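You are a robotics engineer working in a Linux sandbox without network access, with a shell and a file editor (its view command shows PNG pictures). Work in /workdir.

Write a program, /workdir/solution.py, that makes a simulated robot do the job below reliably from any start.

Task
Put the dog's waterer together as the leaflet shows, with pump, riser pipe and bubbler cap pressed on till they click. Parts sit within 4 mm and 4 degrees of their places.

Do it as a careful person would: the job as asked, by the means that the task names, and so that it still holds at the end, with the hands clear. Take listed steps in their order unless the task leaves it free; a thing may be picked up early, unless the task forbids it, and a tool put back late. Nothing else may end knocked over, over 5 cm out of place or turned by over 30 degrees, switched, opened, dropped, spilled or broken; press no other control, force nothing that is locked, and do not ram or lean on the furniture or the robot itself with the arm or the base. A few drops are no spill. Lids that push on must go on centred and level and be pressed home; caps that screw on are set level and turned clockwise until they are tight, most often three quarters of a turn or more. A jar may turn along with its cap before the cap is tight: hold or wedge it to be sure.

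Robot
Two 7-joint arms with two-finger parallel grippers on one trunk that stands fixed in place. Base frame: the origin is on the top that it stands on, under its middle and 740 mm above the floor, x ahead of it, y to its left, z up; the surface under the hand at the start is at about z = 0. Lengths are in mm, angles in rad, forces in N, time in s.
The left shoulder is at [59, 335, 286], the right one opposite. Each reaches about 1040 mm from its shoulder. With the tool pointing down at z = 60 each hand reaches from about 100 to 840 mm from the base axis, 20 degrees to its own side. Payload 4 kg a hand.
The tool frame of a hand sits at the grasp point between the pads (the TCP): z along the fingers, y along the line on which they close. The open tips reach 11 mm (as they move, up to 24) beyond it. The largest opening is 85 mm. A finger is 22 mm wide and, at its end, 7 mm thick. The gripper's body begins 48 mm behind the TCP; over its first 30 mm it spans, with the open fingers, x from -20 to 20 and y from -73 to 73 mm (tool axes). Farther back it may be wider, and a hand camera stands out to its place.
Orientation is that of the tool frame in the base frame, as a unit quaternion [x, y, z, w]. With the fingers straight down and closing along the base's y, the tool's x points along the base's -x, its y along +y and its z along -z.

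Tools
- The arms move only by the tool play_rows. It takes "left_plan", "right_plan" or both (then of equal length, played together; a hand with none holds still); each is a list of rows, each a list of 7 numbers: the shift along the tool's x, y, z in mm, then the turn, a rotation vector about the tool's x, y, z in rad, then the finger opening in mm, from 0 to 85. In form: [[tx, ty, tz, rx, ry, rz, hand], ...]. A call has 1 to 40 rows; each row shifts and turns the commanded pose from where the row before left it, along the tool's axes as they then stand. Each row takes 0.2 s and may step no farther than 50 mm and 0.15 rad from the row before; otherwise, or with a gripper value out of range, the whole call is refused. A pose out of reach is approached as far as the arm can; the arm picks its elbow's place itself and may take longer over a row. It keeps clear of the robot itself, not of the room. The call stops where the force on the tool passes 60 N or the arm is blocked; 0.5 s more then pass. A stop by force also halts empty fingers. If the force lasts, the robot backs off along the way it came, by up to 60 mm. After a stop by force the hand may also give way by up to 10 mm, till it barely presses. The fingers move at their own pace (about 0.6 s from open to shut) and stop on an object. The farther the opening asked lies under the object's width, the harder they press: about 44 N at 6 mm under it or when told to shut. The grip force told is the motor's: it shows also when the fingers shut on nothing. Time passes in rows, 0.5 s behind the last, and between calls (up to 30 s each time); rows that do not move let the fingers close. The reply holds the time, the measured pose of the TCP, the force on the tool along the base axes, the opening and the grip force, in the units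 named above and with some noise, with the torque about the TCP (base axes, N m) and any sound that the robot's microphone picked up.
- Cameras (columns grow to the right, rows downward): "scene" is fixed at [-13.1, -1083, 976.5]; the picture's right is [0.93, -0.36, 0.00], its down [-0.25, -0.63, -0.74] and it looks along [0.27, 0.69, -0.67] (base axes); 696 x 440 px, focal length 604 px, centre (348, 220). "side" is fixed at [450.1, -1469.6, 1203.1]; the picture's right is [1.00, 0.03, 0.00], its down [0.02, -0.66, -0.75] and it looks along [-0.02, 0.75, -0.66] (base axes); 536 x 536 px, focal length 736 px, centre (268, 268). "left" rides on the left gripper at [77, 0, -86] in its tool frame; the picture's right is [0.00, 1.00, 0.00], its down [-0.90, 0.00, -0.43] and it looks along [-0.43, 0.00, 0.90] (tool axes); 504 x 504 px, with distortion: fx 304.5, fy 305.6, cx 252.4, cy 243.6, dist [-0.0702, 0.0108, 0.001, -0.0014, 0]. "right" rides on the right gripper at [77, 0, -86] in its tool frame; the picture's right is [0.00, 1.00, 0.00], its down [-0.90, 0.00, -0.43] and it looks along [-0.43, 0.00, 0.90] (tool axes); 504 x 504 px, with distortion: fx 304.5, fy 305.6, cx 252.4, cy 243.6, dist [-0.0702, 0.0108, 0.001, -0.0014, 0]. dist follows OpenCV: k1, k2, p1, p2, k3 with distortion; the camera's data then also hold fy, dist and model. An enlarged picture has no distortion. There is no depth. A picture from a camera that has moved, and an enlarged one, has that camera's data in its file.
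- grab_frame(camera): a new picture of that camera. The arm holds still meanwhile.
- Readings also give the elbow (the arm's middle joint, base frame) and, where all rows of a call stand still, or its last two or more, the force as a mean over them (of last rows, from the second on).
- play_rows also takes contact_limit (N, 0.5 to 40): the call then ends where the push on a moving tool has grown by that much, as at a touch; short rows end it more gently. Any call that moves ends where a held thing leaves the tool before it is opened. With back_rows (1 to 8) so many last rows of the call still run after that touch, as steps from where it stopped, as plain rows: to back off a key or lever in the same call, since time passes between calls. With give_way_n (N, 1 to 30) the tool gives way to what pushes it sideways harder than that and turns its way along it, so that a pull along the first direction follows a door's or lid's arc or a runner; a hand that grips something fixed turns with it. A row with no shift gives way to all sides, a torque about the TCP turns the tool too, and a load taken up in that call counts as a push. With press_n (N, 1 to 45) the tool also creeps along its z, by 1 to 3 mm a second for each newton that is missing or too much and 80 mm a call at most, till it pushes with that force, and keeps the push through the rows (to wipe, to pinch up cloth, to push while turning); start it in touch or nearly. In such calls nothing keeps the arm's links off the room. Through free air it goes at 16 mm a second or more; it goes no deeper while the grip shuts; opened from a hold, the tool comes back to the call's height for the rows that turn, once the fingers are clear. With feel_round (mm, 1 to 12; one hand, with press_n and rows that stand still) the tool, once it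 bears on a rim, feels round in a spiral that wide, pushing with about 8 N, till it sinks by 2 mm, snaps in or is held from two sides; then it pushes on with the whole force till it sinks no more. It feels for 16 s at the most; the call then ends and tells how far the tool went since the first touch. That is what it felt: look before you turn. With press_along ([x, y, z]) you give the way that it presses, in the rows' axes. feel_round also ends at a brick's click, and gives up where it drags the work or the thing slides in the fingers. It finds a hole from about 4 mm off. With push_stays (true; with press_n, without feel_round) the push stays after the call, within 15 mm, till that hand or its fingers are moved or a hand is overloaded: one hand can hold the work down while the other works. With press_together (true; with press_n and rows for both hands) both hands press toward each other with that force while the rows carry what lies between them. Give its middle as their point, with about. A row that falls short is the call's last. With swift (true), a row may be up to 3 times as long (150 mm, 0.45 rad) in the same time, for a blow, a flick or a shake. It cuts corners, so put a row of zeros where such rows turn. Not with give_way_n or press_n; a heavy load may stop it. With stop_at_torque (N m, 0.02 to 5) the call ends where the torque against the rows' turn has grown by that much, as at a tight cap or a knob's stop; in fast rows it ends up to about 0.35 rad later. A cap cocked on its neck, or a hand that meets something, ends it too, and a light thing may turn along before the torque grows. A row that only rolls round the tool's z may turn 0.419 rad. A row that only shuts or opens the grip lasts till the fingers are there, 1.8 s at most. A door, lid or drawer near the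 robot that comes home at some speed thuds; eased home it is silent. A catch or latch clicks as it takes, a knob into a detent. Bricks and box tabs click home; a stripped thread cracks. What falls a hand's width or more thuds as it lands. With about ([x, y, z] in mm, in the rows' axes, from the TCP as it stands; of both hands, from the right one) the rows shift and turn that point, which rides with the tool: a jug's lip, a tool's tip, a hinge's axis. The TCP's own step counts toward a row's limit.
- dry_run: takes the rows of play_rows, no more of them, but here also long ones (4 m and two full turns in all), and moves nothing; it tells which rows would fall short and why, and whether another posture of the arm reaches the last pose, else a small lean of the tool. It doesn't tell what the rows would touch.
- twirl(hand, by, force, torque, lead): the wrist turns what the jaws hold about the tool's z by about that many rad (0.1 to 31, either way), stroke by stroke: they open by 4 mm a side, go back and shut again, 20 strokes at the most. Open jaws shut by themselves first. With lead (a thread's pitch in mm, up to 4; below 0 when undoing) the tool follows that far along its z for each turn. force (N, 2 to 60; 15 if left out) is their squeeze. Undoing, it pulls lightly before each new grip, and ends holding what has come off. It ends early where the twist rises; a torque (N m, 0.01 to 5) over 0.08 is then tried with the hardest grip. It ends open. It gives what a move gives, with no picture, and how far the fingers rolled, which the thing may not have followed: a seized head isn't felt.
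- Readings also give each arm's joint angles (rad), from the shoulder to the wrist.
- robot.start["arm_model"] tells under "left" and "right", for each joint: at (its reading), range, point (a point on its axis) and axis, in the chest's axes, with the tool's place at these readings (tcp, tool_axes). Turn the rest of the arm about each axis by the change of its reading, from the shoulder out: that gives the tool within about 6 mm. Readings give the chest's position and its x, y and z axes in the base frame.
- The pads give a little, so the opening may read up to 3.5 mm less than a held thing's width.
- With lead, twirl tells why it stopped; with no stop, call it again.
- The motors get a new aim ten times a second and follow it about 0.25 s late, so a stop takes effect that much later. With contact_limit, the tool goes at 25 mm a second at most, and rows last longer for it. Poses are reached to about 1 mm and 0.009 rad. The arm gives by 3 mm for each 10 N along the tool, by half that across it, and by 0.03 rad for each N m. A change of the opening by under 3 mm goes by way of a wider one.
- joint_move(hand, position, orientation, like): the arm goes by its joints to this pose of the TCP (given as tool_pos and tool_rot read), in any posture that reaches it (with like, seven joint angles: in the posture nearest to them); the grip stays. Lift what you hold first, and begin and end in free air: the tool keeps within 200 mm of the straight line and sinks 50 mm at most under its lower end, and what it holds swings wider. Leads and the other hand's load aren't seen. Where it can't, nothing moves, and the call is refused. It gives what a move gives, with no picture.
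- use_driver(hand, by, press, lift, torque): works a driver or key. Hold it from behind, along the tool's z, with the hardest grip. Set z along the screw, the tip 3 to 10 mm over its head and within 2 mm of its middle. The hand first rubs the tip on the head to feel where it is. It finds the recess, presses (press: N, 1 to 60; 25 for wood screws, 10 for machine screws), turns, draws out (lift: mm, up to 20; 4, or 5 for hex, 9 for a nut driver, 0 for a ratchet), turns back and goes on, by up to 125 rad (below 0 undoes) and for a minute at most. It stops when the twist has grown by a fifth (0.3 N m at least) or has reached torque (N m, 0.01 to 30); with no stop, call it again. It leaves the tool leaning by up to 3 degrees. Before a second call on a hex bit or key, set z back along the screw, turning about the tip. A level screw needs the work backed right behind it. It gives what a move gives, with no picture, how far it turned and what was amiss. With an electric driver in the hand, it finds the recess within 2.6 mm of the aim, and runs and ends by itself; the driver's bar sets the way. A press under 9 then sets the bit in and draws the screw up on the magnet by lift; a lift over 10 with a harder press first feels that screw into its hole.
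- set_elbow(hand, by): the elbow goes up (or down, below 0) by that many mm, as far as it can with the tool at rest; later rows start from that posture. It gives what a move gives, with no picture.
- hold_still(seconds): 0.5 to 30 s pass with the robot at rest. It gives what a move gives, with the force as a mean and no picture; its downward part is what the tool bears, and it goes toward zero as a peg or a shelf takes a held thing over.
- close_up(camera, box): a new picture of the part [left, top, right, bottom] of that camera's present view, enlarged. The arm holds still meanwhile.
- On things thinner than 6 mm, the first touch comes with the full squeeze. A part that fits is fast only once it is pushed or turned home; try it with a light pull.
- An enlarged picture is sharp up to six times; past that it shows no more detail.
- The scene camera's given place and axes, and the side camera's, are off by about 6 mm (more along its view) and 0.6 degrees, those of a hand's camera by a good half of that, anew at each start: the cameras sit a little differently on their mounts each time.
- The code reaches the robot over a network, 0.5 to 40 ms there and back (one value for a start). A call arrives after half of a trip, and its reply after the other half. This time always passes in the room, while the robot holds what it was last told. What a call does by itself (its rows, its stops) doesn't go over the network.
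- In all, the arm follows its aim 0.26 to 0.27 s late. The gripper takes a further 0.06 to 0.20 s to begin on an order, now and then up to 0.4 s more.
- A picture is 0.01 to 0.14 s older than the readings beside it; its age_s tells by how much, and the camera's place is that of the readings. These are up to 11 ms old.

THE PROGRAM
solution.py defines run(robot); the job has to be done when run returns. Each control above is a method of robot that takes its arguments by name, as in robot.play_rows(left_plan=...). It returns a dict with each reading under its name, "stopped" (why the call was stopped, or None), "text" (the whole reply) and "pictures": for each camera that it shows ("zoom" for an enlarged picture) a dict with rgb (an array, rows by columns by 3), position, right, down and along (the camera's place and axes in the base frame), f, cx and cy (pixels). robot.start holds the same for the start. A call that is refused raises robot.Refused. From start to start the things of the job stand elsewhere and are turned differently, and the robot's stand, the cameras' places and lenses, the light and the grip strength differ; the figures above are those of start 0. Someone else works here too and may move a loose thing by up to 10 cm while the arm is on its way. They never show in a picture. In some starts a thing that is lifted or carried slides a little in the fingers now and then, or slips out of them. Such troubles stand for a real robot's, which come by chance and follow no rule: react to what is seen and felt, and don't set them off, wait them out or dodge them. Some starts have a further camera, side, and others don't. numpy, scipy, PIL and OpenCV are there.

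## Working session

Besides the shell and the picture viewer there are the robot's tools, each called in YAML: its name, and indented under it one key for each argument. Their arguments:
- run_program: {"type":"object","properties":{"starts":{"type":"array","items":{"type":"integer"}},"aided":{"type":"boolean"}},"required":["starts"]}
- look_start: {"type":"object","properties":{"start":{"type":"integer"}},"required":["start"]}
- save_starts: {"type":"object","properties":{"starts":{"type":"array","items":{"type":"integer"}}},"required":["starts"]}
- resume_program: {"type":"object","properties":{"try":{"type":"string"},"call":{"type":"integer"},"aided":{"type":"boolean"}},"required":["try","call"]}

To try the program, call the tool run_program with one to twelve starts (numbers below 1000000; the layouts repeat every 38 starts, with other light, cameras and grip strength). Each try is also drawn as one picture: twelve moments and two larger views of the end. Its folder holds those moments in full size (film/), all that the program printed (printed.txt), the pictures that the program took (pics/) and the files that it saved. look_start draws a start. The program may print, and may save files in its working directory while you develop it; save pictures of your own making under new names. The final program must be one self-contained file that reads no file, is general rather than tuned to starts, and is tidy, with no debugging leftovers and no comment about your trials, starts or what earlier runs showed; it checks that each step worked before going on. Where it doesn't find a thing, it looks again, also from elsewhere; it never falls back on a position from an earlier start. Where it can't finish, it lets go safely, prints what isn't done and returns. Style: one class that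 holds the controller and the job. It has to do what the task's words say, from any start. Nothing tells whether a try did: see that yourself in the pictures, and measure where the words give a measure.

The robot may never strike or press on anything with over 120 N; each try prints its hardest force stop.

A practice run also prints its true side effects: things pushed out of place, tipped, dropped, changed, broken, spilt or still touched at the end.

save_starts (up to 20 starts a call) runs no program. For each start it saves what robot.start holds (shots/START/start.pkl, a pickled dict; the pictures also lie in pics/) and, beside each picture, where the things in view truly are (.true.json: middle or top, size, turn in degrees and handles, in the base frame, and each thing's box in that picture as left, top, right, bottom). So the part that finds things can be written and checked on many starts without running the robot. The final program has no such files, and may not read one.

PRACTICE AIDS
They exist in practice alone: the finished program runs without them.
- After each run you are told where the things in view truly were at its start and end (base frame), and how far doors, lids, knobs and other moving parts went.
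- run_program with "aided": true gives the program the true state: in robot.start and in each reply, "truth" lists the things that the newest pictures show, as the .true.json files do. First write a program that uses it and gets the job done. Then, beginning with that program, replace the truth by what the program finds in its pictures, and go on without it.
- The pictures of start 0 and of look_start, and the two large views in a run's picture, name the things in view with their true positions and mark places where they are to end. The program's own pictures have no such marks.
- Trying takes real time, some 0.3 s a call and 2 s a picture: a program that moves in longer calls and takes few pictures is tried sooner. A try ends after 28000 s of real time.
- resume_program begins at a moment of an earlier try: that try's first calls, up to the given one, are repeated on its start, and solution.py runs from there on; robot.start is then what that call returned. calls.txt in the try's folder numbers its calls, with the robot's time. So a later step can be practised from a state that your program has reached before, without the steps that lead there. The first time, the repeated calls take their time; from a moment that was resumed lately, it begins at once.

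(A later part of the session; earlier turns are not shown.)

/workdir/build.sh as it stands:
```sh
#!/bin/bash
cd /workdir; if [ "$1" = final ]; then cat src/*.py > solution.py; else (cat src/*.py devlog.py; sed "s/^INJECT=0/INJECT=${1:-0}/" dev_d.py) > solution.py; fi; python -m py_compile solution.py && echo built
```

```bash
cd /workdir && cat src/45_fallen.py src/60_job.py
```

```text
    # ------------------------------------------------------------------ finding a part that lies anyhow

    def others(self, name):
        return [(other, pose) for other, pose in self.place.items() if other != name]

    def hull(self, name, pose):
        """The outermost points of a part."""
        angles = np.linspace(0, 2 * np.pi, 36 if PARTS[name]["radius"] > 50 else 16, endpoint=False)
        corners = cv2.convexHull(np.array(PARTS[name]["profile"], np.float32))[:, 0]
        points = np.concatenate([self.circle(radius, height, angles) for radius, height in corners])
        return pose[0] + points @ self.frame_of(pose[1]).T

    def support_gap(self, name, pose):
        """How far a part in this pose would be from touching anything; below zero, how far it would be sunk."""
        hull = self.hull(name, pose)
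        gaps = [hull[:, 2]]
        for other, other_pose in self.others(name):
            gaps += [self.gaps_to(other, other_pose, hull), self.gaps_to(name, pose, self.hull(other, other_pose))]
        return np.concatenate(gaps).min()

    def likely_poses(self, name, maps, middle):
        """Tries a part's outline in all directions round a point; gives scores and poses."""
        part, reach = PARTS[name], 22
        step = CELL * max(0.8, np.hypot(part["radius"], part["height"] / 2) / 45)
        patches = []
        for sheet in maps:
            drop = sheet["eye"][2] - middle[2]
            zoom = CELL * drop / sheet["eye"][2] / step
            centre = 100 + zoom * (sheet["centre"] - self.project(sheet, middle))
            warp = np.c_[zoom * np.eye(2), centre - zoom * sheet["centre"]]
            patch = dict(sheet, rgb=cv2.warpAffine(sheet["rgb"], warp, (200, 200)), focal=zoom * sheet["focal"], centre=centre)
            colour = cv2.warpAffine((sheet[part["colour"]] * sheet["seen"]).astype(np.float32), warp, (200, 200))
            layers = self.edge_layers(patch, 1.0) * cv2.dilate(colour, np.ones((5, 5)))
            windows = sliding_window_view(np.pad(layers, [(0, 0), (reach, reach), (reach, reach)]), (2 * reach + 1,) * 2, (1, 2))
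            patches.append((patch, windows, (middle - sheet["eye"])[:2] / drop / step))
        ups = np.linspace(1, {"ring": 0.0}.get(name, 0.3 if name in DISCS else -1.0), 300)
        results = []
        for up, angle in zip(ups, 2.39996 * np.arange(len(ups))):
            axis = self.circle(np.sqrt(1 - up * up), up, [angle])[0]
            pose, planes = (middle - axis * part["height"] / 2, axis), []
            for patch, windows, slant in patches:
                points, normals = self.outline(name, pose, patch, stride=3)
                columns, rows = np.round(self.project(patch, points)).astype(int).T
                planes.append((windows[self.layer_of(normals), rows, columns].sum(axis=0) / (len(points) + 5), slant))
            best = (-1.0, None)
            for rise in np.arange(max(-1 - self.hull(name, pose)[:, 2].min(), -30), 30, 1.5 * step):
                total = sum(cv2.warpAffine(plane, np.c_[np.eye(2), -rise * slant], plane.shape) for plane, slant in planes)
                _, score, _, (column, row) = cv2.minMaxLoc(total)
                if score > best[0]:
                    best = score, (pose[0] + [step * (column - reach), step * (row - reach), rise], axis)
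            if best[1]:
                results.append(best)
        return results

    def identify(self, name, views, guesses):
        """Fits the best of some guessed poses to enlarged pictures; gives the best share and its pose."""
        tried, results = [], [(0.0, None)]
        for _, pose in sorted(guesses, key=lambda guess: -guess[0]):
            middle = self.middle(name, pose)
            if any(pose[1] @ axis > 0.9 and np.linalg.norm(middle - point) < 15 for point, axis in tried):
                continue
            tried.append((middle, pose[1]))
            for shift, turn in ((5, 0.2), (3, 0.1), (1.5, 0.04)):
                gap = self.support_gap(name, pose)
                if 3 < gap < 15:
                    pose = pose[0] - gap * UP, pose[1]
                pose, share = self.fit(name, views, pose, (shift, shift, shift, turn, turn, 0), self.frame_of(pose[1]),
                                       self.middle(name, pose), self.others(name))
                if not 0.33 < share < 0.75:
                    break
            gap = self.support_gap(name, pose)
            results.append((share - 0.02 * np.clip(gap - 3, 0, 8) - 0.05 * max(-gap - 3, 0), pose))
            if len(tried) == 8 or results[-1][0] > 0.8:
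                break
        return max(results, key=lambda result: result[0])

    def fit_seated(self, name, views, point):
        """Fits a part as sitting on its seat, close to a point; gives the best share and its pose."""
        seat, best = np.r_[point[:2], PARTS[name]["seat"]], (-1.0, None)
        for shift in (np.zeros(3), *self.circle(1.4, 0, HEADINGS[::6])):
            pose, share = self.fit(name, views, (seat + shift, UP), (0.3, 0.3, 0.5, 0.005, 0.005, 0), among=self.assembly())
            best = max(best, (share, pose), key=lambda result: result[0])
            if share > 0.7:
                break
        return best

    def overlook(self, point, distance, roll=None):
        """Brings a hand to where its camera looks down on a point, with room to either side; gives hand and pose."""
        balls = np.concatenate([self.hand_balls(85.0) + [0, aside, 0, 0] for aside in (-70, 0, 70)])
        attitudes = [(100 * abs(lean), self.attitude(heading, lean))
                     for heading in HEADINGS for lean in np.radians(np.arange(-30, 31, 10))]
        choice = self.choose_pose(self.hands_for(point), attitudes, lambda axes: point - axes @ [30, 0, distance],
                                  balls, [], roll)
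        if choice is None:
            return None
        self.park(OTHER[choice[1]])
        self.swing(*choice[1:4])
        return choice[1:4]

    def inspect(self, name, spot, roll):
        """Looks at a spot from two sides; if the part is there, notes how it lies and gives True."""
        vantage = self.overlook(np.r_[spot[:2], max(15, spot[2] - 15)], 165, roll)
        if vantage is None:
            return False
        hand, position, axes = vantage
        maps, views = [], []
        for aside in (70, -70):
            self.go(hand, position + aside * axes[:, 1], axes)
            maps.append(self.without_leaflet(self.colour_map(self.look(hand))))
            views.append(self.look(hand, spot, 65 + 0.6 * PARTS[name]["radius"]))
        share, pose = self.identify(name, views, self.likely_poses(name, maps, spot))
        if np.hypot(*(spot - self.mate_point(name))[:2]) < 45:
            share, pose = max((share, pose), self.fit_seated(name, views, self.mate_point(name)), key=lambda result: result[0])
        if share < 0.55:
            return False
        if name == "ring" and pose[1][2] < 0:
            pose = pose[0] + PARTS[name]["height"] * pose[1], -pose[1]
        self.place[name] = (pose[0] * [1, 1, 0], UP) if pose[1][2] > 0.998 and pose[0][2] < 2.5 else pose
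        return True

    def hiding_places(self, name, view):
        """Spots where a lost part may lie, each with a penalty: patches of its colour, and things to land on."""
        sheet, basin = self.without_leaflet(self.colour_map(view)), self.place["basin"][0]
        high = 90 if name in DISCS else min(105, PARTS[name]["seat"] + PARTS[name]["height"] / 2)
        around = [np.zeros(3)] if name in DISCS else [np.zeros(3), *self.circle(55, 0, HEADINGS[::6])]
        spots = [(110, basin + high * UP)]
        for other, pose in self.others(name):
            if {PARTS[name]["colour"], PARTS[other]["colour"]} in ({"pale"}, {"pale", "grey"}, {"dark", "carbon"}):
                sheet["seen"] = sheet["seen"] & ~self.silhouette(sheet["eye"], other, pose)
            if other in (*DISCS, "basin"):
                spots += [(150, pose[0] + 25 * UP + shift) for shift in around]
        spots += [(0, spot) for spot in self.spots_of(sheet, name, 25)]
        return spots + [(0, spot) for spot in self.spots_of(sheet, name, high) if np.hypot(*(spot - basin)[:2]) < 130]

    def recover(self, name):
        """Finds a part that has fallen or has been moved."""
        last, spots, tried = self.middle(name, self.place.pop(name)) * [1, 1, 0], [], []
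        lookouts = sorted(LOOKOUTS, key=lambda lookout: np.hypot(*(last[:2] - lookout[1:3])))
        for turn, lookout in enumerate([None, *lookouts]):
            try:
                vantage = None if lookout else self.overlook(last, 290)
                spots += self.hiding_places(name, self.look(vantage[0]) if vantage else self.look_out(lookout or lookouts[0]))
                for _ in range(3):
                    rated = [(penalty + np.hypot(*(spot - last)[:2]) + 250 * sum(np.linalg.norm(spot - old) < 30 for old in tried),
                              spot) for penalty, spot in spots]
                    rating, spot = min(rated, key=lambda item: item[0])
                    if rating > 280 + 60 * turn:
                        break
                    tried.append(spot)
                    if self.inspect(name, spot, (None, 0.0)[turn % 2]):
                        return
            except RuntimeError as trouble:
                print(f"Looking for the {name}: {trouble}.")
        raise RuntimeError(f"cannot find the {name}")

    # ------------------------------------------------------------------ the job

    def look_out(self, lookout):
        """A picture of the table from one of the lookouts."""
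        hand, x, y, heading = lookout
        if abs(self.pose(OTHER[hand])[0][1] - y) < 380:
            self.park(OTHER[hand])
        self.swing(hand, np.array([x, y, 320.0]), self.attitude(np.radians(heading)))
        return self.look(hand)

    def search(self, names, views, lookouts, doubt=3.0):
        """Finds things in the given pictures, and in pictures from further lookouts while any is missing."""
        missing, lookouts = list(names), list(lookouts)
        maps = [self.colour_map(view) for view in views]
        while True:
            if maps and (self.leaflet is not None or self.find_leaflet(maps)):
                free = [self.without_leaflet(sheet) for sheet in maps]
                for name in list(missing):
                    pose = self.find(name, free, [other for other in self.place if other not in (*missing, *self.done)], doubt)
                    if pose:
                        missing.remove(name)
                        if name == "basin" and self.done:
                            self.shift_assembly(pose[0] - self.place[name][0])
                        self.place[name] = pose
            if not missing:
                return
            if not lookouts:
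                raise RuntimeError(f"cannot find the {', '.join(missing)}")
            views.append(self.look_out(lookouts.pop(0)))
            maps.append(self.colour_map(views[-1]))

    def calibrate(self, hand):
        """Looks at the basin from four poses to learn how the hand's camera sits."""
        self.park(OTHER[hand])
        for _ in range(3):
            foot, views = self.place["basin"][0], []
            for roll, height, aside in ((-1.55, 180, 0), (1.6, 180, 0), (1.6, 280, 70), (1.6, 280, -70)):
                axes = self.attitude(self.bearing(hand, foot) + SIDE[hand] * roll)
                (self.go if aside else self.swing)(hand, foot + height * UP + aside * axes[:, 1], axes)
                views.append(self.look(hand, foot + 40 * UP, 120))
            if self.solve_mount(hand, views) > 0.55:
                return
            self.mount[hand] = np.zeros(6)
            self.search(["basin"], [self.look(hand)], LOOKOUTS, doubt=10.0)
        raise RuntimeError(f"the {hand} camera cannot measure the basin")

    def survey(self):
        """Finds the leaflet and all parts, and calibrates both cameras."""
        for hand in SIDE:
            position, _ = self.pose(hand)
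            self.go(hand, np.array([min(position[0], 410), position[1], 285]))
        views = [self.look_out(lookout) for lookout in LOOKOUTS[:3]]
        self.search(["basin"], views, LOOKOUTS[3:], doubt=10.0)
        self.calibrate("left")
        by_left = self.place["basin"][0]
        self.calibrate("right")
        if np.linalg.norm(by_left - self.place["basin"][0]) < 4:
            self.offset["left"] = by_left - self.place["basin"][0]
        self.search(["tray", "dish", "filter", "ring", "cap", "pump", "pipe"], views, LOOKOUTS[len(views):])
        for name, (foot, _) in self.place.items():
            self.walls = np.maximum(self.walls, foot[:2] + PARTS[name]["radius"] + [45, 10])

    def find_basin(self):
        """Finds and measures the basin anew."""
        last = self.place["basin"][0]
        self.search(["basin"], [], sorted(LOOKOUTS, key=lambda lookout: np.hypot(*(last[:2] - lookout[1:3]))))
        name, foot = "dish" if "dish" in self.done else "basin", self.place["basin"][0]
        self.park("left")
        self.swing("right", foot + 200 * UP, self.attitude(self.bearing("right", foot) - 1.6))
        view = self.look("right", foot + 60 * UP, 115)
        pose, share = self.fit(name, [view], self.place[name], (9, 9, 0, 0, 0, 0), among=self.assembly())
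        if share > 0.5:
            self.shift_assembly(pose[0] - self.place[name][0])
            self.basin_lost = False

    def install(self, name):
        """Gets one part onto its seat, from wherever it lies or falls."""
        for _ in range(12):
            if self.seated(name):
                return
            try:
                if not self.pick(name):
                    self.pull_clear(name)
                elif self.lean_of(self.pose(self.held["hand"])[1], self.place[name][1]) < 0.3:
                    self.join(name)
                    return
                elif self.set_down():
                    continue
            except RuntimeError as trouble:
                print(f"The {name}: {trouble}.")
                self.free_hands()
            if self.basin_lost:
                self.find_basin()
            self.recover(name)
        raise RuntimeError(f"the {name} would not go in")

    def free_hands(self):
        """Puts down what is still held, and lifts both hands."""
        if self.held:
            hand = self.held["hand"]
            try:
                self.check_grip()
                self.set_down()
            except RuntimeError:
                if self.holds():
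                    self.glide(hand, self.pose(hand)[0] * [1, 1, 0], step=5, contact_limit=3)
                if self.held:
                    self.release()
        for hand in SIDE:
            self.rise(hand, 185)
            if self.opening[hand] < 85:
                self.set_fingers(hand, 85.0)

    def work(self):
        try:
            self.survey()
            for name in ORDER:
                self.install(name)
                self.done.append(name)
        except RuntimeError as trouble:
            print(f"Stopped: {trouble}.")
        try:
            self.free_hands()
            for hand in SIDE:
                self.park(hand)
        except RuntimeError as trouble:
            print(f"The hands are not parked: {trouble}.")
        if len(self.done) < len(ORDER):
            print(f"Not put in: {', '.join(ORDER[len(self.done):])}.")
        elif not self.snapped("cap"):
            print("All parts are in, but one that had clicked has come loose again.")
        else:
            print("The waterer is put together.")


def run(robot):
    Assembler(robot).work()
```

```bash
cd /workdir && cat src/50_handle.py; ./build.sh 0.3
```

```text
    # ------------------------------------------------------------------ handling

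    @staticmethod
    def middle(name, pose):
        return pose[0] + pose[1] * PARTS[name]["height"] / 2

    def assembly(self):
        return [(name, self.place[name]) for name in ("basin", *self.done)]

    def held_pose(self):
        """Foot and axis of the held part in the base frame."""
        position, axes = self.pose(self.held["hand"])
        return position + axes @ self.held["pose"][0], axes @ self.held["pose"][1]

    def note_held(self, pose):
        position, axes = self.pose(self.held["hand"])
        self.held["pose"] = (pose[0] - position) @ axes, pose[1] @ axes

    def holds(self):
        return bool(self.held) and abs(self.state[self.held["hand"] + "_opening"] - self.held["width"]) < 4.5

    def check_grip(self):
        if not self.holds():
            raise RuntimeError("it is not between the fingers")

    def measure(self, name, hand, spread):
        """Measures a part from where the hand is; it has to be near its noted place."""
        pose = self.place[name]
        view = self.look(hand, self.middle(name, pose), 38 + spread)
        pose, share = self.fit(name, [view], pose, (spread, spread, 0, 0, 0, 0), among=self.others(name))
        if share < (FOUND if pose[1][2] > 0.999 and name not in DISCS else FAINT):
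            raise RuntimeError("it is not where it was seen")
        self.place[name] = pose

    def measure_held(self, needed=FOUND):
        """Measures how the part lies in the fingers; gives the whole picture taken for it, or None."""
        name, hand = self.held["name"], self.held["hand"]
        self.check_grip()
        whole = self.look(hand)
        views = [self.look(hand, self.middle(name, self.held_pose()), 45), whole]
        position, axes = self.pose(hand)
        pads = position + 12 * axes[:, 2]
        best, fine = (needed, None), (2, 1, 3, 0.02, 0.08, 0)
        for spreads in ([fine], [(5, 1, 8, 0.015, 0.2, 0), fine], [(8, 1.5, 14, 0.03, 0.45, 0), fine]):
            pose = self.held_pose()
            for spread in spreads:
                pose, share = self.fit(name, views, pose, spread, axes, pads, among=self.assembly())
            best = max(best, (share, pose), key=lambda result: result[0])
            if share > 0.7:
                break
        if best[1] is None:
            return None
        self.note_held(best[1])
        return whole

    def pad_point(self, name, height, axes, width):
        """Where the tool has to be for its pads to close on a part at some height; None if the ground is in the way."""
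        (foot, axis), out = self.place[name], self.way_out(axes)
        tips = foot + axis * height + 8 * axes[:, 2]
        ground = max(self.hull(name, self.place[name])[:, 2].min(), 0)
        rise = max(ground + 2 - tips[2] + np.abs(axes[2, :2]) @ [11, width / 2 + 16], 0) / out[2]
        if rise > 9 or rise * -out @ axes[:, 2] > 6:
            return None
        return tips + rise * out - self.tip_reach(width) * axes[:, 2]

    def grip_point(self, name, axes):
        """Where the tool has to be for its pads to close on a part's gripping band."""
        part, slant = PARTS[name], self.lean_of(axes, self.place[name][1])
        return self.pad_point(name, part["tips"] + max(8, 8 * np.cos(slant) + 11 * np.sin(slant)), axes, part["width"])

    def grips(self, name):
        """Attitudes at which the fingers close across a part's axis, with their costs."""
        axis = self.place[name][1]
        level = np.cross(UP, axis) if abs(axis[2]) < 0.9999 else np.array([1.0, 0.0, 0.0])
        limit = 0.63 if name in DISCS else max(0.63, np.arccos(axis[2]) + 0.3)
        options = []
        for heading in HEADINGS:
            closing = self.turn(axis * heading) @ level / np.linalg.norm(level)
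            if abs(closing[2]) < 0.55:
                down = (closing[2] * closing - UP) / np.sqrt(1 - closing[2] ** 2)
                for lean in np.radians(np.arange(-64, 65, 4)):
                    axes = np.c_[np.cross(closing, down), closing, down] @ self.turn([0, lean, 0])
                    angles = np.array([self.lean_of(axes), self.lean_of(axes, axis)])
                    if angles[1] < limit:
                        options.append((angles @ [40, 60] + 30 * angles @ angles + 60 * abs(closing[2]), axes))
        return options

    def reach_for(self, name, choice, opening, position_for):
        """Brings the open fingers round a part, measuring it on the way."""
        _, hand, position, axes, way = choice
        over = self.hull(name, self.place[name])[:, 2].max() - position[2] + self.tip_reach(opening - 18)
        clear = (self.carry_height() + 15 - position[2]) * (np.hypot(*(position - self.place["basin"][0])[:2]) < 160)
        self.park(OTHER[hand])
        self.swing(hand, position + way / way[2] * max(over + 50, 95, clear + 10), axes)
        self.set_fingers(hand, opening)
        self.measure(name, hand, 10)
        position = position_for(axes)
        self.go(hand, position + way / way[2] * max(over + 25, clear), axes, step=20)
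        stopped = self.glide(hand, position, axes, step=5, contact_limit=5)
        try:
            if stopped and np.linalg.norm(self.pose(hand)[0] - position) > 4:
                raise RuntimeError("the fingers met something on their way")
            self.measure(name, hand, 3)
        except RuntimeError:
            self.glide(hand, self.pose(hand)[0] + 70 * way, step=12)
            raise
        if not stopped:
            self.settle(hand, position_for(axes), axes)

    def take(self, name, hand, opening):
        """Closes the fingers on a part, which draws it to the middle between them."""
        self.held = dict(name=name, hand=hand, width=PARTS[name]["width"])
        self.note_held(self.place[name])
        self.held["pose"][0][1] -= self.middle(name, self.held["pose"])[1]
        self.set_fingers(hand, opening)

    def pick(self, name):
        """Grips a part across its axis, as nearly from its top as there is room for; False if there is none."""
        width, position_for = PARTS[name]["width"], functools.partial(self.grip_point, name)
        for opening in (width + 18, width + 9):
            choice = self.choose_pose(self.hands_for(self.place[name][0]), self.grips(name), position_for,
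                                      self.hand_balls(opening), [name], slanted=True)
            if choice:
                self.reach_for(name, choice, opening, position_for)
                self.take(name, choice[1], width - 10)
                self.check_grip()
                return True
        return False

    def pull_clear(self, name):
        """Grips a part that is hemmed in whichever way round it can be got at, and puts it where there is room."""
        foot, axis = self.place[name]
        attitudes = [self.attitude(heading, lean) for heading in HEADINGS + np.arctan2(axis[1], axis[0])
                     for lean in np.radians(np.arange(-40, 41, 5))]
        options = []
        for opening, share in itertools.product((85.0, 74.0, 63.0, 52.0, 41.0, 28.0), (0.5, 0.97)):
            position_for = functools.partial(self.pad_point, name, share * PARTS[name]["height"], width=opening - 15)
            balls, snug = self.hand_balls(opening), []
            for axes in attitudes:
                if (position := position_for(axes)) is not None:
                    gaps = self.gaps_to(name, (foot, axis), position + balls[:, :3] @ axes.T) - balls[:, 3]
                    if all(0.5 < gaps[side * balls[:, 1] > 0].min() < 12 for side in (-1, 1)):
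                        skew = np.sin(2 * np.arccos(min(abs(axes[:, 1] @ axis), 1)))
                        snug.append((60 * self.lean_of(axes) + 40 * skew + 60 * (share - 0.5), axes))
            choice = self.choose_pose(self.hands_for(foot), snug, position_for,
                                      np.r_[balls, self.hand_balls(opening - 18)], [name], slanted=True)
            if choice:
                options.append((choice, opening, position_for))
        if not options:
            raise RuntimeError("no hand has room to grip it")
        choice, opening, position_for = min(options, key=lambda option: option[0][0])
        self.reach_for(name, choice, opening, position_for)
        self.take(name, choice[1], 0.0)
        self.held["width"] = max(self.state[choice[1] + "_opening"], 8.0)
        self.check_grip()
        self.set_down()

    def aim_held(self, foot):
        """The tool pose that stands the held part upright on a point in the basin."""
        name, hand = self.held["name"], self.held["hand"]
        upright = self.levelled()
        choice = self.choose_pose([hand], [(0, self.turn(UP * heading) @ upright) for heading in HEADINGS],
                                  lambda axes: foot - axes @ self.held["pose"][0],
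                                  self.hand_balls(min(85.0, self.held["width"] + 18)), [name, "basin", *self.done],
                                  self.roll_of(hand, *self.pose(hand)))
        if choice is None:
            raise RuntimeError("this hand cannot bring it into the basin")
        return choice[2:4]

    def levelled(self):
        """The nearest tool attitude at which the held part is upright."""
        axis = self.held_pose()[1]
        tilt = np.cross(axis, UP)
        tilt *= np.arctan2(np.linalg.norm(tilt), axis[2]) / (np.linalg.norm(tilt) + 1e-12)
        return self.turn(tilt) @ self.pose(self.held["hand"])[1]

    def lift(self, height):
        """Takes the held part up, edging out from under whatever is in its way."""
        name, hand = self.held["name"], self.held["hand"]
        (position, axes), balls = self.pose(hand), self.load_balls()

        def merit(aside):
            way = [(position + aside * min(rise / 20, 1) + rise * UP, axes) for rise in (*range(8, 60, 4), 70, 85, 100)]
            return min(self.pose_clearance(way, balls, [name]), 3) - 0.1 * np.linalg.norm(aside)

        aside = max((shift for size in (0, 7, 14, 24) for shift in self.circle(size, 0, HEADINGS[::3])), key=merit)
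        if aside.any() and not self.threaded(name):
            self.go(hand, position + aside + 20 * UP, step=5, contact_limit=8)
        self.rise(hand, height)
        self.check_grip()

    def carry(self, position, axes):
        """Lifts the held part and takes it to a tool pose, on an arc round the shoulder."""
        name, hand = self.held["name"], self.held["hand"]
        self.lift(position[2])
        begin, begin_axes = self.pose(hand)
        pivot = self.shoulder(hand) * [1, 1, 0]
        polar = np.array([(self.bearing(hand, end), np.hypot(*(end - pivot)[:2]), end[2]) for end in (begin, position)])
        sweep = polar[1, 0] - polar[0, 0]
        spin = sweep + self.roll_of(hand, position, axes) - self.roll_of(hand, begin, begin_axes)
        rest = self.turn_of((self.turn(UP * spin) @ begin_axes).T @ axes)
        balls = self.load_balls()
        ways = []
        for lift, bulge in itertools.product((0, 40, 90), (0, -60, 60, -130)):
            length = np.hypot(sweep * polar[:, 1].max(), np.ptp(polar[:, 1]) + 2 * abs(bulge)) + 2 * lift
            count = int(max(length / 24, (abs(spin) + np.linalg.norm(rest)) / 0.085)) + 3
            poses = []
            for share in np.arange(1, count + 1) / count:
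                share -= 0.06 * np.sin(2 * np.pi * share)
                angle, radius, height = polar[0] + share * (polar[1] - polar[0]) + np.sin(np.pi * share) * np.r_[0, bulge, lift]
                poses.append((pivot + [radius * np.cos(angle), radius * np.sin(angle), height],
                              self.turn(UP * spin * share) @ begin_axes @ self.turn(rest * share)))
            if all(self.within_reach(hand, *pose) for pose in poses):
                ways.append((min(self.pose_clearance(poses, balls, [name]), 12) - 0.01 * (lift + abs(bulge)), poses))
        gap, poses = max(ways, key=lambda way: way[0], default=(-1, None))
        if gap < 0:
            raise RuntimeError("there is no free way to carry it")
        stopped = self.play(hand, self.rows_through(hand, poses))
        self.check_grip()
        if stopped:
            raise RuntimeError(f"the {hand} hand was stopped: {stopped}")

    def carry_height(self):
        """The height of a carried part's foot: clear of the basin and of what stands in it."""
        return 16 + max(pose[0][2] + PARTS[other]["height"] for other, pose in self.assembly())

    @staticmethod
    def depth_of(balls, axes):
        """How far below the grasp point a held part or a fingertip reaches at an attitude."""
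        return float((1.35 * balls[:, 3] - balls[:, :3] @ axes[2])[balls[:, 3] <= 6].max())

    def release(self):
        """Opens the fingers and draws the hand up."""
        name, hand = self.held["name"], self.held["hand"]
        self.place[name] = self.held_pose()
        self.set_fingers(hand, min(85.0, self.held["width"] + 18))
        self.held = None
        self.rise(hand, max(self.pose(hand)[0][2] + 90, 185))
        self.set_fingers(hand, 85.0)

    def choose_spot(self):
        """A tool pose that sets the held part on a free spot of the table, as upright as the grip allows."""
        name, hand = self.held["name"], self.held["hand"]
        here, axis = self.held_pose()[0], self.held["pose"][1]
        spots = []
        for x, y in itertools.product(range(170, 590, 40), range(-520, 380, 40)):
            if 330 < np.hypot(*([x, y] - self.shoulder(hand)[:2])) < 600 and y * SIDE[hand] > -200:
                room = self.clearance(np.array([[x, y, 2.0]]), np.zeros(1), [name]) - PARTS[name]["radius"]
                if room > 15:
                    spots.append((0.1 * np.hypot(*([x, y] - here[:2])) - min(room, 90), x, y))
        upright = np.arctan2(-axis[0], -axis[2]) * (abs(axis[1]) < 0.3)
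        leans = [lean for lean in upright - np.sign(upright) * np.arange(0, abs(upright) + 0.01, 0.08) if abs(lean) < 1.2]
        attitudes = [(300 * abs(lean - upright), self.attitude(heading, lean)) for heading in HEADINGS for lean in leans]
        middle, balls, choices = self.middle(name, self.held["pose"]), self.load_balls(), []
        while spots:
            penalty, x, y = min(spots)
            spots = [spot for spot in spots if np.hypot(spot[1] - x, spot[2] - y) > 50]
            choice = self.choose_pose([hand], attitudes,
                                      lambda axes: np.r_[[x, y] - axes[:2] @ middle, self.depth_of(balls, axes)],
                                      balls, [name], self.roll_of(hand, *self.pose(hand)))
            if choice and self.route(hand, choice[2] + 100 * UP, choice[3])[0] >= 0:
                choices.append((choice[0] + 0.5 * penalty, *choice[2:4]))
                if choice[0] < 25 + attitudes[0][0] or len(choices) == 15:
                    break
        if not choices:
            raise RuntimeError("there is no free spot to put it down")
        return min(choices, key=lambda choice: choice[0])[1:]

    def set_down(self):
        """Puts the held part on the table; tells whether it was upright when let go."""
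        name, hand = self.held["name"], self.held["hand"]
        position, axes = self.pose(hand)
        self.lift(max(position[2] + 30, self.carry_height() + self.depth_of(self.load_balls(), axes)))
        self.measure_held(0.5)
        position, axes = self.choose_spot()
        self.swing(hand, position + 100 * UP, axes)
        self.check_grip()
        self.go(hand, position + 25 * UP, axes, step=18)
        self.glide(hand, position - 5 * UP, axes, step=2.5, contact_limit=3)
        self.check_grip()
        self.release()
        foot, axis = self.place[name]
        if axis[2] > 0.99:
            self.place[name] = (foot * [1, 1, 0], UP)
        return axis[2] > 0.99

    # ------------------------------------------------------------------ joining

    def mate_point(self, name):
        """Where the axis of a part's mate is at the height of its mouth."""
        foot, axis = self.place[PARTS[name]["mate"]]
        return (foot + axis * (PARTS[name]["entry"] - foot[2])) * [1, 1, 0]

    def check_basin(self, view):
        """Makes sure that the basin has stayed, and follows it if it has crept."""
        name = "dish" if "dish" in self.done else "basin"
        among = self.assembly() + [(self.held["name"], self.held_pose())]
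        pose, share = self.fit(name, [view], self.place[name], (5, 5, 0, 0, 0, 0), among=among)
        if share < FAINT:
            self.basin_lost = True
            raise RuntimeError("the basin is not where it was")
        if np.linalg.norm(pose[0] - self.place[name][0]) > 2:
            self.shift_assembly(pose[0] - self.place[name][0])

    def shift_assembly(self, shift):
        for name, (foot, axis) in self.assembly():
            self.place[name] = (foot + shift, axis)

    def ease(self, hand, rest, limit, until):
        """Pushes down in small steps, giving way sideways, until until() holds or the push reaches limit."""
        force = self.nudge(hand, np.zeros(3)) - rest
        for _ in range(22):
            if until() or force[2] > limit:
                break
            aside = np.clip(0.3 * force[:2], -1.2, 1.2) * (np.hypot(*force[:2]) > 0.7)
            force = self.nudge(hand, np.r_[aside, -1.3 * (np.hypot(*force[:2]) < 3)]) - rest
            self.check_grip()
        done = until()
        if force[2] > 8:
            self.nudge(hand, np.r_[0.2 * force[:2], (force[2] - 5) / 3])
        return done

    def snapped(self, name):
        """Whether as many clicks have been heard as it takes to hold the parts up to this one."""
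        return self.sounds.count("snap") - self.sounds.count("pop") >= sum(
            PARTS[other]["clicks"] for other in ORDER[:ORDER.index(name) + 1])

    def threaded(self, name):
        """Whether a loose part already sits on its mate, if not yet on its seat."""
        foot, axis = self.place[name]
        return (np.hypot(*(foot - self.mate_point(name))[:2]) < 3.5 and axis[2] > 0.995
                and foot[2] < PARTS[name]["entry"] + 1)

    def seated(self, name):
        foot, axis = self.place[name]
        return (self.threaded(name) and axis[2] > 0.9985 and abs(foot[2] - PARTS[name]["seat"]) < 2.5
                and (self.snapped(name) or not PARTS[name]["clicks"]))

    def push_home(self, name, hand):
        """Pushes the held part down its mate to its seat; tells whether it got there."""
        part = PARTS[name]

        def above_seat():
            return self.held_pose()[0][2] - part["seat"]

        rest = self.nudge(hand, np.zeros(3))
        goal = 3.5 if part["clicks"] else -4.0
        snaps = self.sounds.count("snap")
        for _ in range(4):
            if above_seat() < goal + 1:
                break
            stopped = self.glide(hand, self.pose(hand)[0] - UP * (above_seat() - goal), step=3, contact_limit=3)
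            self.check_grip()
            stuck = above_seat()
            if not stopped or stuck < max(goal + 1, 1.8):
                break
            if not self.ease(hand, rest, 7, lambda: above_seat() < max(stuck - 2.5, 1.8)):
                return False
        if part["clicks"]:
            return self.ease(hand, rest, 26, lambda: self.sounds.count("snap") > snaps)
        return above_seat() < 2.2

    def insert(self, name, hand):
        """Takes the held part over its mate and down to its seat."""
        part = PARTS[name]
        position, axes = self.aim_held(self.mate_point(name) + UP * part["seat"])
        heading = self.heading_of(axes)
        aside = -30 * np.r_[np.cos(heading), np.sin(heading), 0] * (name in DISCS)
        waiting = position + aside + UP * (self.carry_height() - part["seat"])
        self.carry(waiting, axes)
        for _ in range(3):
            view = self.measure_held()
            if view is None:
                raise RuntimeError("it cannot be made out between the fingers")
            self.check_basin(view)
            level = self.levelled()
            base = self.mate_point(name) - level @ self.held["pose"][0]
            mouth = base + UP * (part["entry"] + 6)
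            self.go(hand, base + UP * max(self.held_pose()[0][2], part["entry"] + 12), level, step=10)
            if not self.glide(hand, mouth, level, step=5, contact_limit=4):
                self.settle(hand, mouth, level)
                if self.push_home(name, hand):
                    return
            self.check_grip()
            self.rise(hand, waiting[2])
            self.go(hand, waiting, axes, step=15)
        raise RuntimeError("it does not go home")

    def join(self, name):
        """Seats the held part, lets go and checks that it stays."""
        hand, part = self.held["hand"], PARTS[name]
        if not (self.threaded(name) and self.push_home(name, hand)):
            self.insert(name, hand)
        self.release()
        view = self.look(hand, self.middle(name, self.place[name]), max(45, part["radius"] + 10))
        share, pose = self.fit_seated(name, [view], self.place[name][0])
        if share < FAINT:
            raise RuntimeError("it has not stayed on its seat")
        self.place[name] = pose
built
```

run_program:
  starts: [26,36,37,2,9,13,20,101]
  aided: true

```text
start 26: the program ran to its end; ended at 457 s after 279 calls; force stops 0; side effects: none; picture: runs/023_start26/film.png
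truly, at the start (base frame, mm): waterer basin middle [350.0, -30.0, 40.0], turned -90.0 degrees; foam ring middle [236.0, -489.0, 12.0], turned -16.0 degrees; filter tray middle [433.0, 187.0, 10.0], turned -100.0 degrees; carbon filter middle [568.0, 421.0, 9.0], turned 150.0 degrees; drinking dish middle [221.0, -254.0, 12.0], turned -1.0 degrees; waterer pump middle [419.0, -387.0, 21.0], turned -145.0 degrees; riser pipe middle [524.0, -341.0, 38.0], turned -115.0 degrees; bubbler cap middle [597.0, -261.0, 13.0], turned 173.0 degrees; dog waterer leaflet middle [662.0, 40.0, 133.0], turned -91.0 degrees
truly, at the end (base frame, mm): waterer basin middle [350.0, -30.0, 40.0], turned -90.0 degrees; foam ring middle [349.0, -30.0, 25.0], turned 74.0 degrees; filter tray middle [349.0, -31.0, 68.0], turned -130.0 degrees; carbon filter middle [348.0, -31.0, 70.0], turned 86.0 degrees; drinking dish middle [351.0, -29.0, 86.0], turned 17.0 degrees; waterer pump middle [350.0, -30.0, 29.0], turned -95.0 degrees; riser pipe middle [350.0, -30.0, 76.0], turned -65.0 degrees; bubbler cap middle [350.0, -30.0, 115.0], turned -148.0 degrees
The filter: INJECTED 0.74.
  filter found ([464, 101, 9], 0) true ([464, 101, 9], 0) calls 172 187
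The waterer is put together.
sn sn sn calls 279

start 36: the program ran to its end; ended at 511 s after 299 calls; force stops 0; side effects: none; picture: runs/023_start36/film.png
truly, at the start (base frame, mm): waterer basin middle [374.0, -59.0, 40.0], turned -113.0 degrees; foam ring middle [398.0, -512.0, 12.0], turned -173.0 degrees; filter tray middle [214.0, 188.0, 10.0], turned -86.0 degrees; carbon filter middle [539.0, 420.0, 9.0], turned -46.0 degrees; drinking dish middle [312.0, -300.0, 12.0], turned 2.0 degrees; waterer pump middle [478.0, -269.0, 21.0], turned 3.0 degrees; riser pipe middle [475.0, -417.0, 38.0], turned -43.0 degrees; bubbler cap middle [163.0, -352.0, 13.0], turned 19.0 degrees; dog waterer leaflet middle [654.0, 39.0, 133.0], turned -93.0 degrees
truly, at the end (base frame, mm): waterer basin middle [374.0, -59.0, 40.0], turned -113.0 degrees; foam ring middle [374.0, -59.0, 25.0], turned -103.0 degrees; filter tray middle [375.0, -58.0, 68.0], turned -94.0 degrees; carbon filter middle [375.0, -59.0, 70.0], turned -106.0 degrees; drinking dish middle [373.0, -58.0, 86.0], turned 32.0 degrees; waterer pump middle [374.0, -59.0, 29.0], turned 32.0 degrees; riser pipe middle [374.0, -59.0, 76.0], turned 7.0 degrees; bubbler cap middle [374.0, -59.0, 115.0], turned 49.0 degrees
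The tray: INJECTED 0.89.
  tray found ([247, 80, 10], 0) true ([247, 80, 10], 0) calls 149 177
The waterer is put together.
sn sn sn calls 299

start 37: the program ran to its end; ended at 1203 s after 696 calls; force stops 0; side effects: none; picture: runs/023_start37/film.png
truly, at the start (base frame, mm): waterer basin middle [280.0, -147.0, 40.0], turned 71.0 degrees; foam ring middle [421.0, -402.0, 12.0], turned 100.0 degrees; filter tray middle [173.0, 123.0, 10.0], turned -70.0 degrees; carbon filter middle [486.0, 222.0, 9.0], turned -86.0 degrees; drinking dish middle [256.0, -441.0, 12.0], turned 85.0 degrees; waterer pump middle [439.0, -673.0, 21.0], turned -5.0 degrees; riser pipe middle [300.0, -632.0, 38.0], turned -125.0 degrees; bubbler cap middle [549.0, -398.0, 13.0], turned 171.0 degrees; dog waterer leaflet middle [562.0, -111.0, 133.0], turned -88.0 degrees
truly, at the end (base frame, mm): waterer basin middle [280.0, -145.0, 40.0], turned 71.0 degrees; foam ring middle [280.0, -146.0, 25.0], turned 33.0 degrees; filter tray middle [280.0, -145.0, 68.0], turned -71.0 degrees; carbon filter middle [281.0, -145.0, 70.0], turned -136.0 degrees; drinking dish middle [281.0, -145.0, 86.0], turned 154.0 degrees; waterer pump middle [280.0, -145.0, 29.0], turned 75.0 degrees; riser pipe middle [280.0, -145.0, 76.0], turned -68.0 degrees; bubbler cap middle [280.0, -145.0, 115.0], turned -139.0 degrees; dog waterer leaflet middle [562.0, -111.0, 133.0], turned -88.0 degrees
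The ring: INJECTED 0.57.
  ring found ([355, -224, 29], 89) true ([355, -224, 29], 90) calls 85 100
  ring found ([446, -539, 12], 0) true ([446, -539, 12], 180) calls 123 138
The ring: it cannot be made out between the fingers.
  ring found ([449, -521, 12], 0) true ([449, -521, 12], 180) calls 166 181
The ring: it cannot be made out between the fingers.
  ring found ([449, -519, 12], 0) true ([450, -520, 12], 180) calls 212 227
The ring: it cannot be made out between the fingers.
  ring found ([449, -520, 12], 0) true ([449, -520, 12], 180) calls 256 271
The ring: it cannot be made out between the fingers.
  ring found ([450, -520, 12], 0) true ([450, -520, 12], 180) calls 300 315
The ring: it cannot be made out between the fingers.
  ring found ([451, -520, 12], 0) true ([452, -521, 13], 177) calls 343 358
The ring: it cannot be made out between the fingers.
  ring found ([449, -520, 12], 0) true ([449, -520, 12], 180) calls 388 403
The pipe: INJECTED 0.60.
  pipe found ([360, -258, 9], 94) true ([360, -258, 9], 94) calls 466 481
  pipe found ([462, -450, 10], 94) true ([462, -450, 9], 94) calls 502 517
The waterer is put together.
sn sn sn calls 696

start 2: the program ran to its end; ended at 590 s after 344 calls; force stops 0; side effects: none; picture: runs/023_start2/film.png
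truly, at the start (base frame, mm): waterer basin middle [407.0, -63.0, 40.0], turned 4.0 degrees; foam ring middle [614.0, -310.0, 12.0], turned 118.0 degrees; filter tray middle [251.0, 223.0, 10.0], turned -96.0 degrees; carbon filter middle [526.0, 435.0, 9.0], turned 108.0 degrees; drinking dish middle [334.0, -298.0, 12.0], turned -1.0 degrees; waterer pump middle [172.0, -407.0, 21.0], turned -135.0 degrees; riser pipe middle [233.0, -72.0, 38.0], turned -143.0 degrees; bubbler cap middle [412.0, -455.0, 13.0], turned 96.0 degrees; dog waterer leaflet middle [654.0, 27.0, 133.0], turned -84.0 degrees
truly, at the end (base frame, mm): waterer basin middle [407.0, -63.0, 40.0], turned 4.0 degrees; foam ring middle [406.0, -63.0, 25.0], turned 157.0 degrees; filter tray middle [407.0, -63.0, 68.0], turned -105.0 degrees; carbon filter middle [408.0, -64.0, 70.0], turned 13.0 degrees; drinking dish middle [407.0, -63.0, 86.0], turned 28.0 degrees; waterer pump middle [407.0, -63.0, 29.0], turned -56.0 degrees; riser pipe middle [407.0, -63.0, 76.0], turned -163.0 degrees; bubbler cap middle [407.0, -63.0, 115.0], turned 156.0 degrees
The filter: INJECTED 0.89.
  filter found ([483, 82, 48], 32) true ([483, 82, 48], 32) calls 199 252
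The waterer is put together.
sn sn sn calls 344

start 9: the program ran to its end; ended at 493 s after 301 calls; force stops 0; side effects: none; picture: runs/023_start9/film.png
truly, at the start (base frame, mm): waterer basin middle [257.0, -124.0, 40.0], turned 6.0 degrees; foam ring middle [450.0, -390.0, 12.0], turned -76.0 degrees; filter tray middle [202.0, 104.0, 10.0], turned -102.0 degrees; carbon filter middle [367.0, 324.0, 9.0], turned 72.0 degrees; drinking dish middle [289.0, -393.0, 12.0], turned -84.0 degrees; waterer pump middle [43.0, -446.0, 21.0], turned 138.0 degrees; riser pipe middle [265.0, -534.0, 38.0], turned 140.0 degrees; bubbler cap middle [197.0, -570.0, 13.0], turned -159.0 degrees; dog waterer leaflet middle [551.0, -49.0, 133.0], turned -85.0 degrees
truly, at the end (base frame, mm): waterer basin middle [257.0, -124.0, 40.0], turned 6.0 degrees; foam ring middle [257.0, -124.0, 25.0], turned -17.0 degrees; filter tray middle [257.0, -124.0, 68.0], turned -112.0 degrees; carbon filter middle [257.0, -124.0, 70.0], turned 2.0 degrees; drinking dish middle [257.0, -124.0, 86.0], turned -23.0 degrees; waterer pump middle [257.0, -124.0, 29.0], turned -111.0 degrees; riser pipe middle [257.0, -124.0, 76.0], turned -128.0 degrees; bubbler cap middle [257.0, -124.0, 115.0], turned -51.0 degrees
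The cap: it is not between the fingers.
  cap found ([270, -512, 13], 0) true ([270, -512, 13], 0) calls 250 265
The waterer is put together.
sn sn th sn calls 301

start 13: the program ran to its end; ended at 717 s after 437 calls; force stops 0; side effects: none; picture: runs/023_start13/film.png
truly, at the start (base frame, mm): waterer basin middle [337.0, -64.0, 40.0], turned 3.0 degrees; foam ring middle [60.0, -428.0, 12.0], turned 156.0 degrees; filter tray middle [200.0, 178.0, 10.0], turned -87.0 degrees; carbon filter middle [408.0, 357.0, 9.0], turned 8.0 degrees; drinking dish middle [266.0, -309.0, 12.0], turned -101.0 degrees; waterer pump middle [307.0, -511.0, 21.0], turned -143.0 degrees; riser pipe middle [552.0, -272.0, 38.0], turned -44.0 degrees; bubbler cap middle [435.0, -323.0, 13.0], turned 43.0 degrees; dog waterer leaflet middle [623.0, -10.0, 133.0], turned -89.0 degrees
truly, at the end (base frame, mm): waterer basin middle [337.0, -64.0, 40.0], turned 3.0 degrees; filter tray middle [338.0, -65.0, 68.0], turned -102.0 degrees; carbon filter middle [338.0, -66.0, 70.0], turned -53.0 degrees; drinking dish middle [337.0, -64.0, 86.0], turned -61.0 degrees; waterer pump middle [337.0, -64.0, 29.0], turned -59.0 degrees; riser pipe middle [337.0, -64.0, 76.0], turned -4.0 degrees; bubbler cap middle [337.0, -64.0, 115.0], turned 86.0 degrees
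The pump: INJECTED 0.87.
  pump found ([365, -450, 21], 0) true ([365, -450, 21], 0) calls 54 69
The ring: the right arm was stopped: stopped (right hand): the held thing left t
  ring found ([251, -512, 12], 0) true ([251, -512, 12], 0) calls 126 141
The ring: it is not where it was seen.
  ring found ([159, -483, 12], 0) true ([158, -482, 12], 0) calls 152 167
The tray: INJECTED 0.87.
  tray found ([216, 72, 10], 0) true ([216, 72, 10], 0) calls 245 273
The cap: INJECTED 0.91.
  cap found ([356, -91, 97], 7) true ([356, -91, 97], 7) calls 374 400
The waterer is put together.
th sn th sn sn calls 437

start 20: the program ran to its end; ended at 689 s after 357 calls; force stops 0; side effects: none; picture: runs/023_start20/film.png
truly, at the start (base frame, mm): waterer basin middle [366.0, -159.0, 40.0], turned -94.0 degrees; foam ring middle [91.0, -444.0, 12.0], turned 8.0 degrees; filter tray middle [385.0, 54.0, 10.0], turned -2.0 degrees; carbon filter middle [249.0, 291.0, 9.0], turned 119.0 degrees; drinking dish middle [286.0, -386.0, 12.0], turned -81.0 degrees; waterer pump middle [472.0, -444.0, 21.0], turned 35.0 degrees; riser pipe middle [208.0, -164.0, 38.0], turned 146.0 degrees; bubbler cap middle [293.0, -589.0, 13.0], turned 24.0 degrees; dog waterer leaflet middle [602.0, -41.0, 133.0], turned -92.0 degrees
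truly, at the end (base frame, mm): waterer basin middle [366.0, -159.0, 40.0], turned -94.0 degrees; foam ring middle [91.0, -444.0, 12.0], turned 8.0 degrees; filter tray middle [385.0, 54.0, 10.0], turned -2.0 degrees; carbon filter middle [249.0, 291.0, 9.0], turned 119.0 degrees; drinking dish middle [286.0, -386.0, 12.0], turned -81.0 degrees; waterer pump middle [466.0, -314.0, 21.0], turned 29.0 degrees; riser pipe middle [208.0, -164.0, 38.0], turned 146.0 degrees; bubbler cap middle [293.0, -589.0, 13.0], turned 24.0 degrees
The pump: INJECTED 0.64.
  pump found ([465, -314, 21], 90) true ([466, -314, 21], 90) calls 54 69
The pump: it is not where it was seen.
  pump found ([465, -314, 21], 90) true ([466, -314, 21], 90) calls 80 95
The pump: it is not where it was seen.
  pump found ([465, -314, 21], 90) true ([466, -314, 21], 90) calls 106 121
The pump: it is not where it was seen.
  pump found ([465, -314, 21], 90) true ([466, -314, 21], 90) calls 132 147
The pump: it is not where it was seen.
  pump found ([465, -314, 20], 90) true ([466, -314, 21], 90) calls 158 173
The pump: it is not where it was seen.
  pump found ([465, -314, 21], 90) true ([466, -314, 21], 90) calls 184 199
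The pump: it is not where it was seen.
  pump found ([466, -314, 21], 90) true ([466, -314, 21], 90) calls 210 225
The pump: it is not where it was seen.
  pump found ([465, -314, 21], 90) true ([466, -314, 21], 90) calls 236 251
The pump: it is not where it was seen.
  pump found ([465, -314, 21], 90) true ([466, -314, 21], 90) calls 262 277
The pump: it is not where it was seen.
  pump found ([465, -314, 21], 90) true ([466, -314, 21], 90) calls 288 303
The pump: it is not where it was seen.
  pump found ([465, -314, 21], 90) true ([466, -314, 21], 90) calls 314 329
The pump: it is not where it was seen.
  pump found ([465, -314, 21], 90) true ([466, -314, 21], 90) calls 340 355
Stopped: the pump would not go in.
Not put in: pump, ring, pipe, tray, filter, dish, cap.
 calls 357

start 101: the program ran to its end; ended at 902 s after 504 calls; force stops 0; side effects: none; picture: runs/023_start101/film.png
truly, at the start (base frame, mm): waterer basin middle [276.0, -73.0, 40.0], turned -102.0 degrees; foam ring middle [490.0, -342.0, 12.0], turned -143.0 degrees; filter tray middle [129.0, 154.0, 10.0], turned 94.0 degrees; carbon filter middle [379.0, 257.0, 9.0], turned -16.0 degrees; drinking dish middle [290.0, -315.0, 12.0], turned 79.0 degrees; waterer pump middle [178.0, -525.0, 21.0], turned -138.0 degrees; riser pipe middle [330.0, -558.0, 38.0], turned 114.0 degrees; bubbler cap middle [444.0, -514.0, 13.0], turned -17.0 degrees; dog waterer leaflet middle [606.0, -37.0, 133.0], turned -92.0 degrees
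truly, at the end (base frame, mm): waterer basin middle [276.0, -73.0, 40.0], turned -102.0 degrees; foam ring middle [277.0, -73.0, 25.0], turned -137.0 degrees; filter tray middle [276.0, -72.0, 68.0], turned 94.0 degrees; carbon filter middle [276.0, -72.0, 70.0], turned -66.0 degrees; drinking dish middle [277.0, -73.0, 86.0], turned 115.0 degrees; waterer pump middle [276.0, -73.0, 29.0], turned -27.0 degrees; riser pipe middle [276.0, -73.0, 76.0], turned -154.0 degrees; bubbler cap middle [276.0, -73.0, 115.0], turned 68.0 degrees
The ring: INJECTED 0.73.
  ring found ([307, -81, 38], 48) true ([307, -81, 38], 132) calls 89 104
The ring: it cannot be made out between the fingers.
  ring found ([530, -402, 12], 0) true ([531, -401, 12], 180) calls 155 170
The ring: it cannot be made out between the fingers.
  ring found ([530, -401, 12], 0) true ([531, -401, 12], 180) calls 196 211
The ring: it cannot be made out between the fingers.
  ring found ([530, -402, 12], 0) true ([530, -402, 12], 180) calls 241 256
The cap: INJECTED 0.73.
  cap found ([367, -137, 22], 76) true ([367, -137, 22], 76) calls 420 446
The waterer is put together.
sn sn sn calls 504
```

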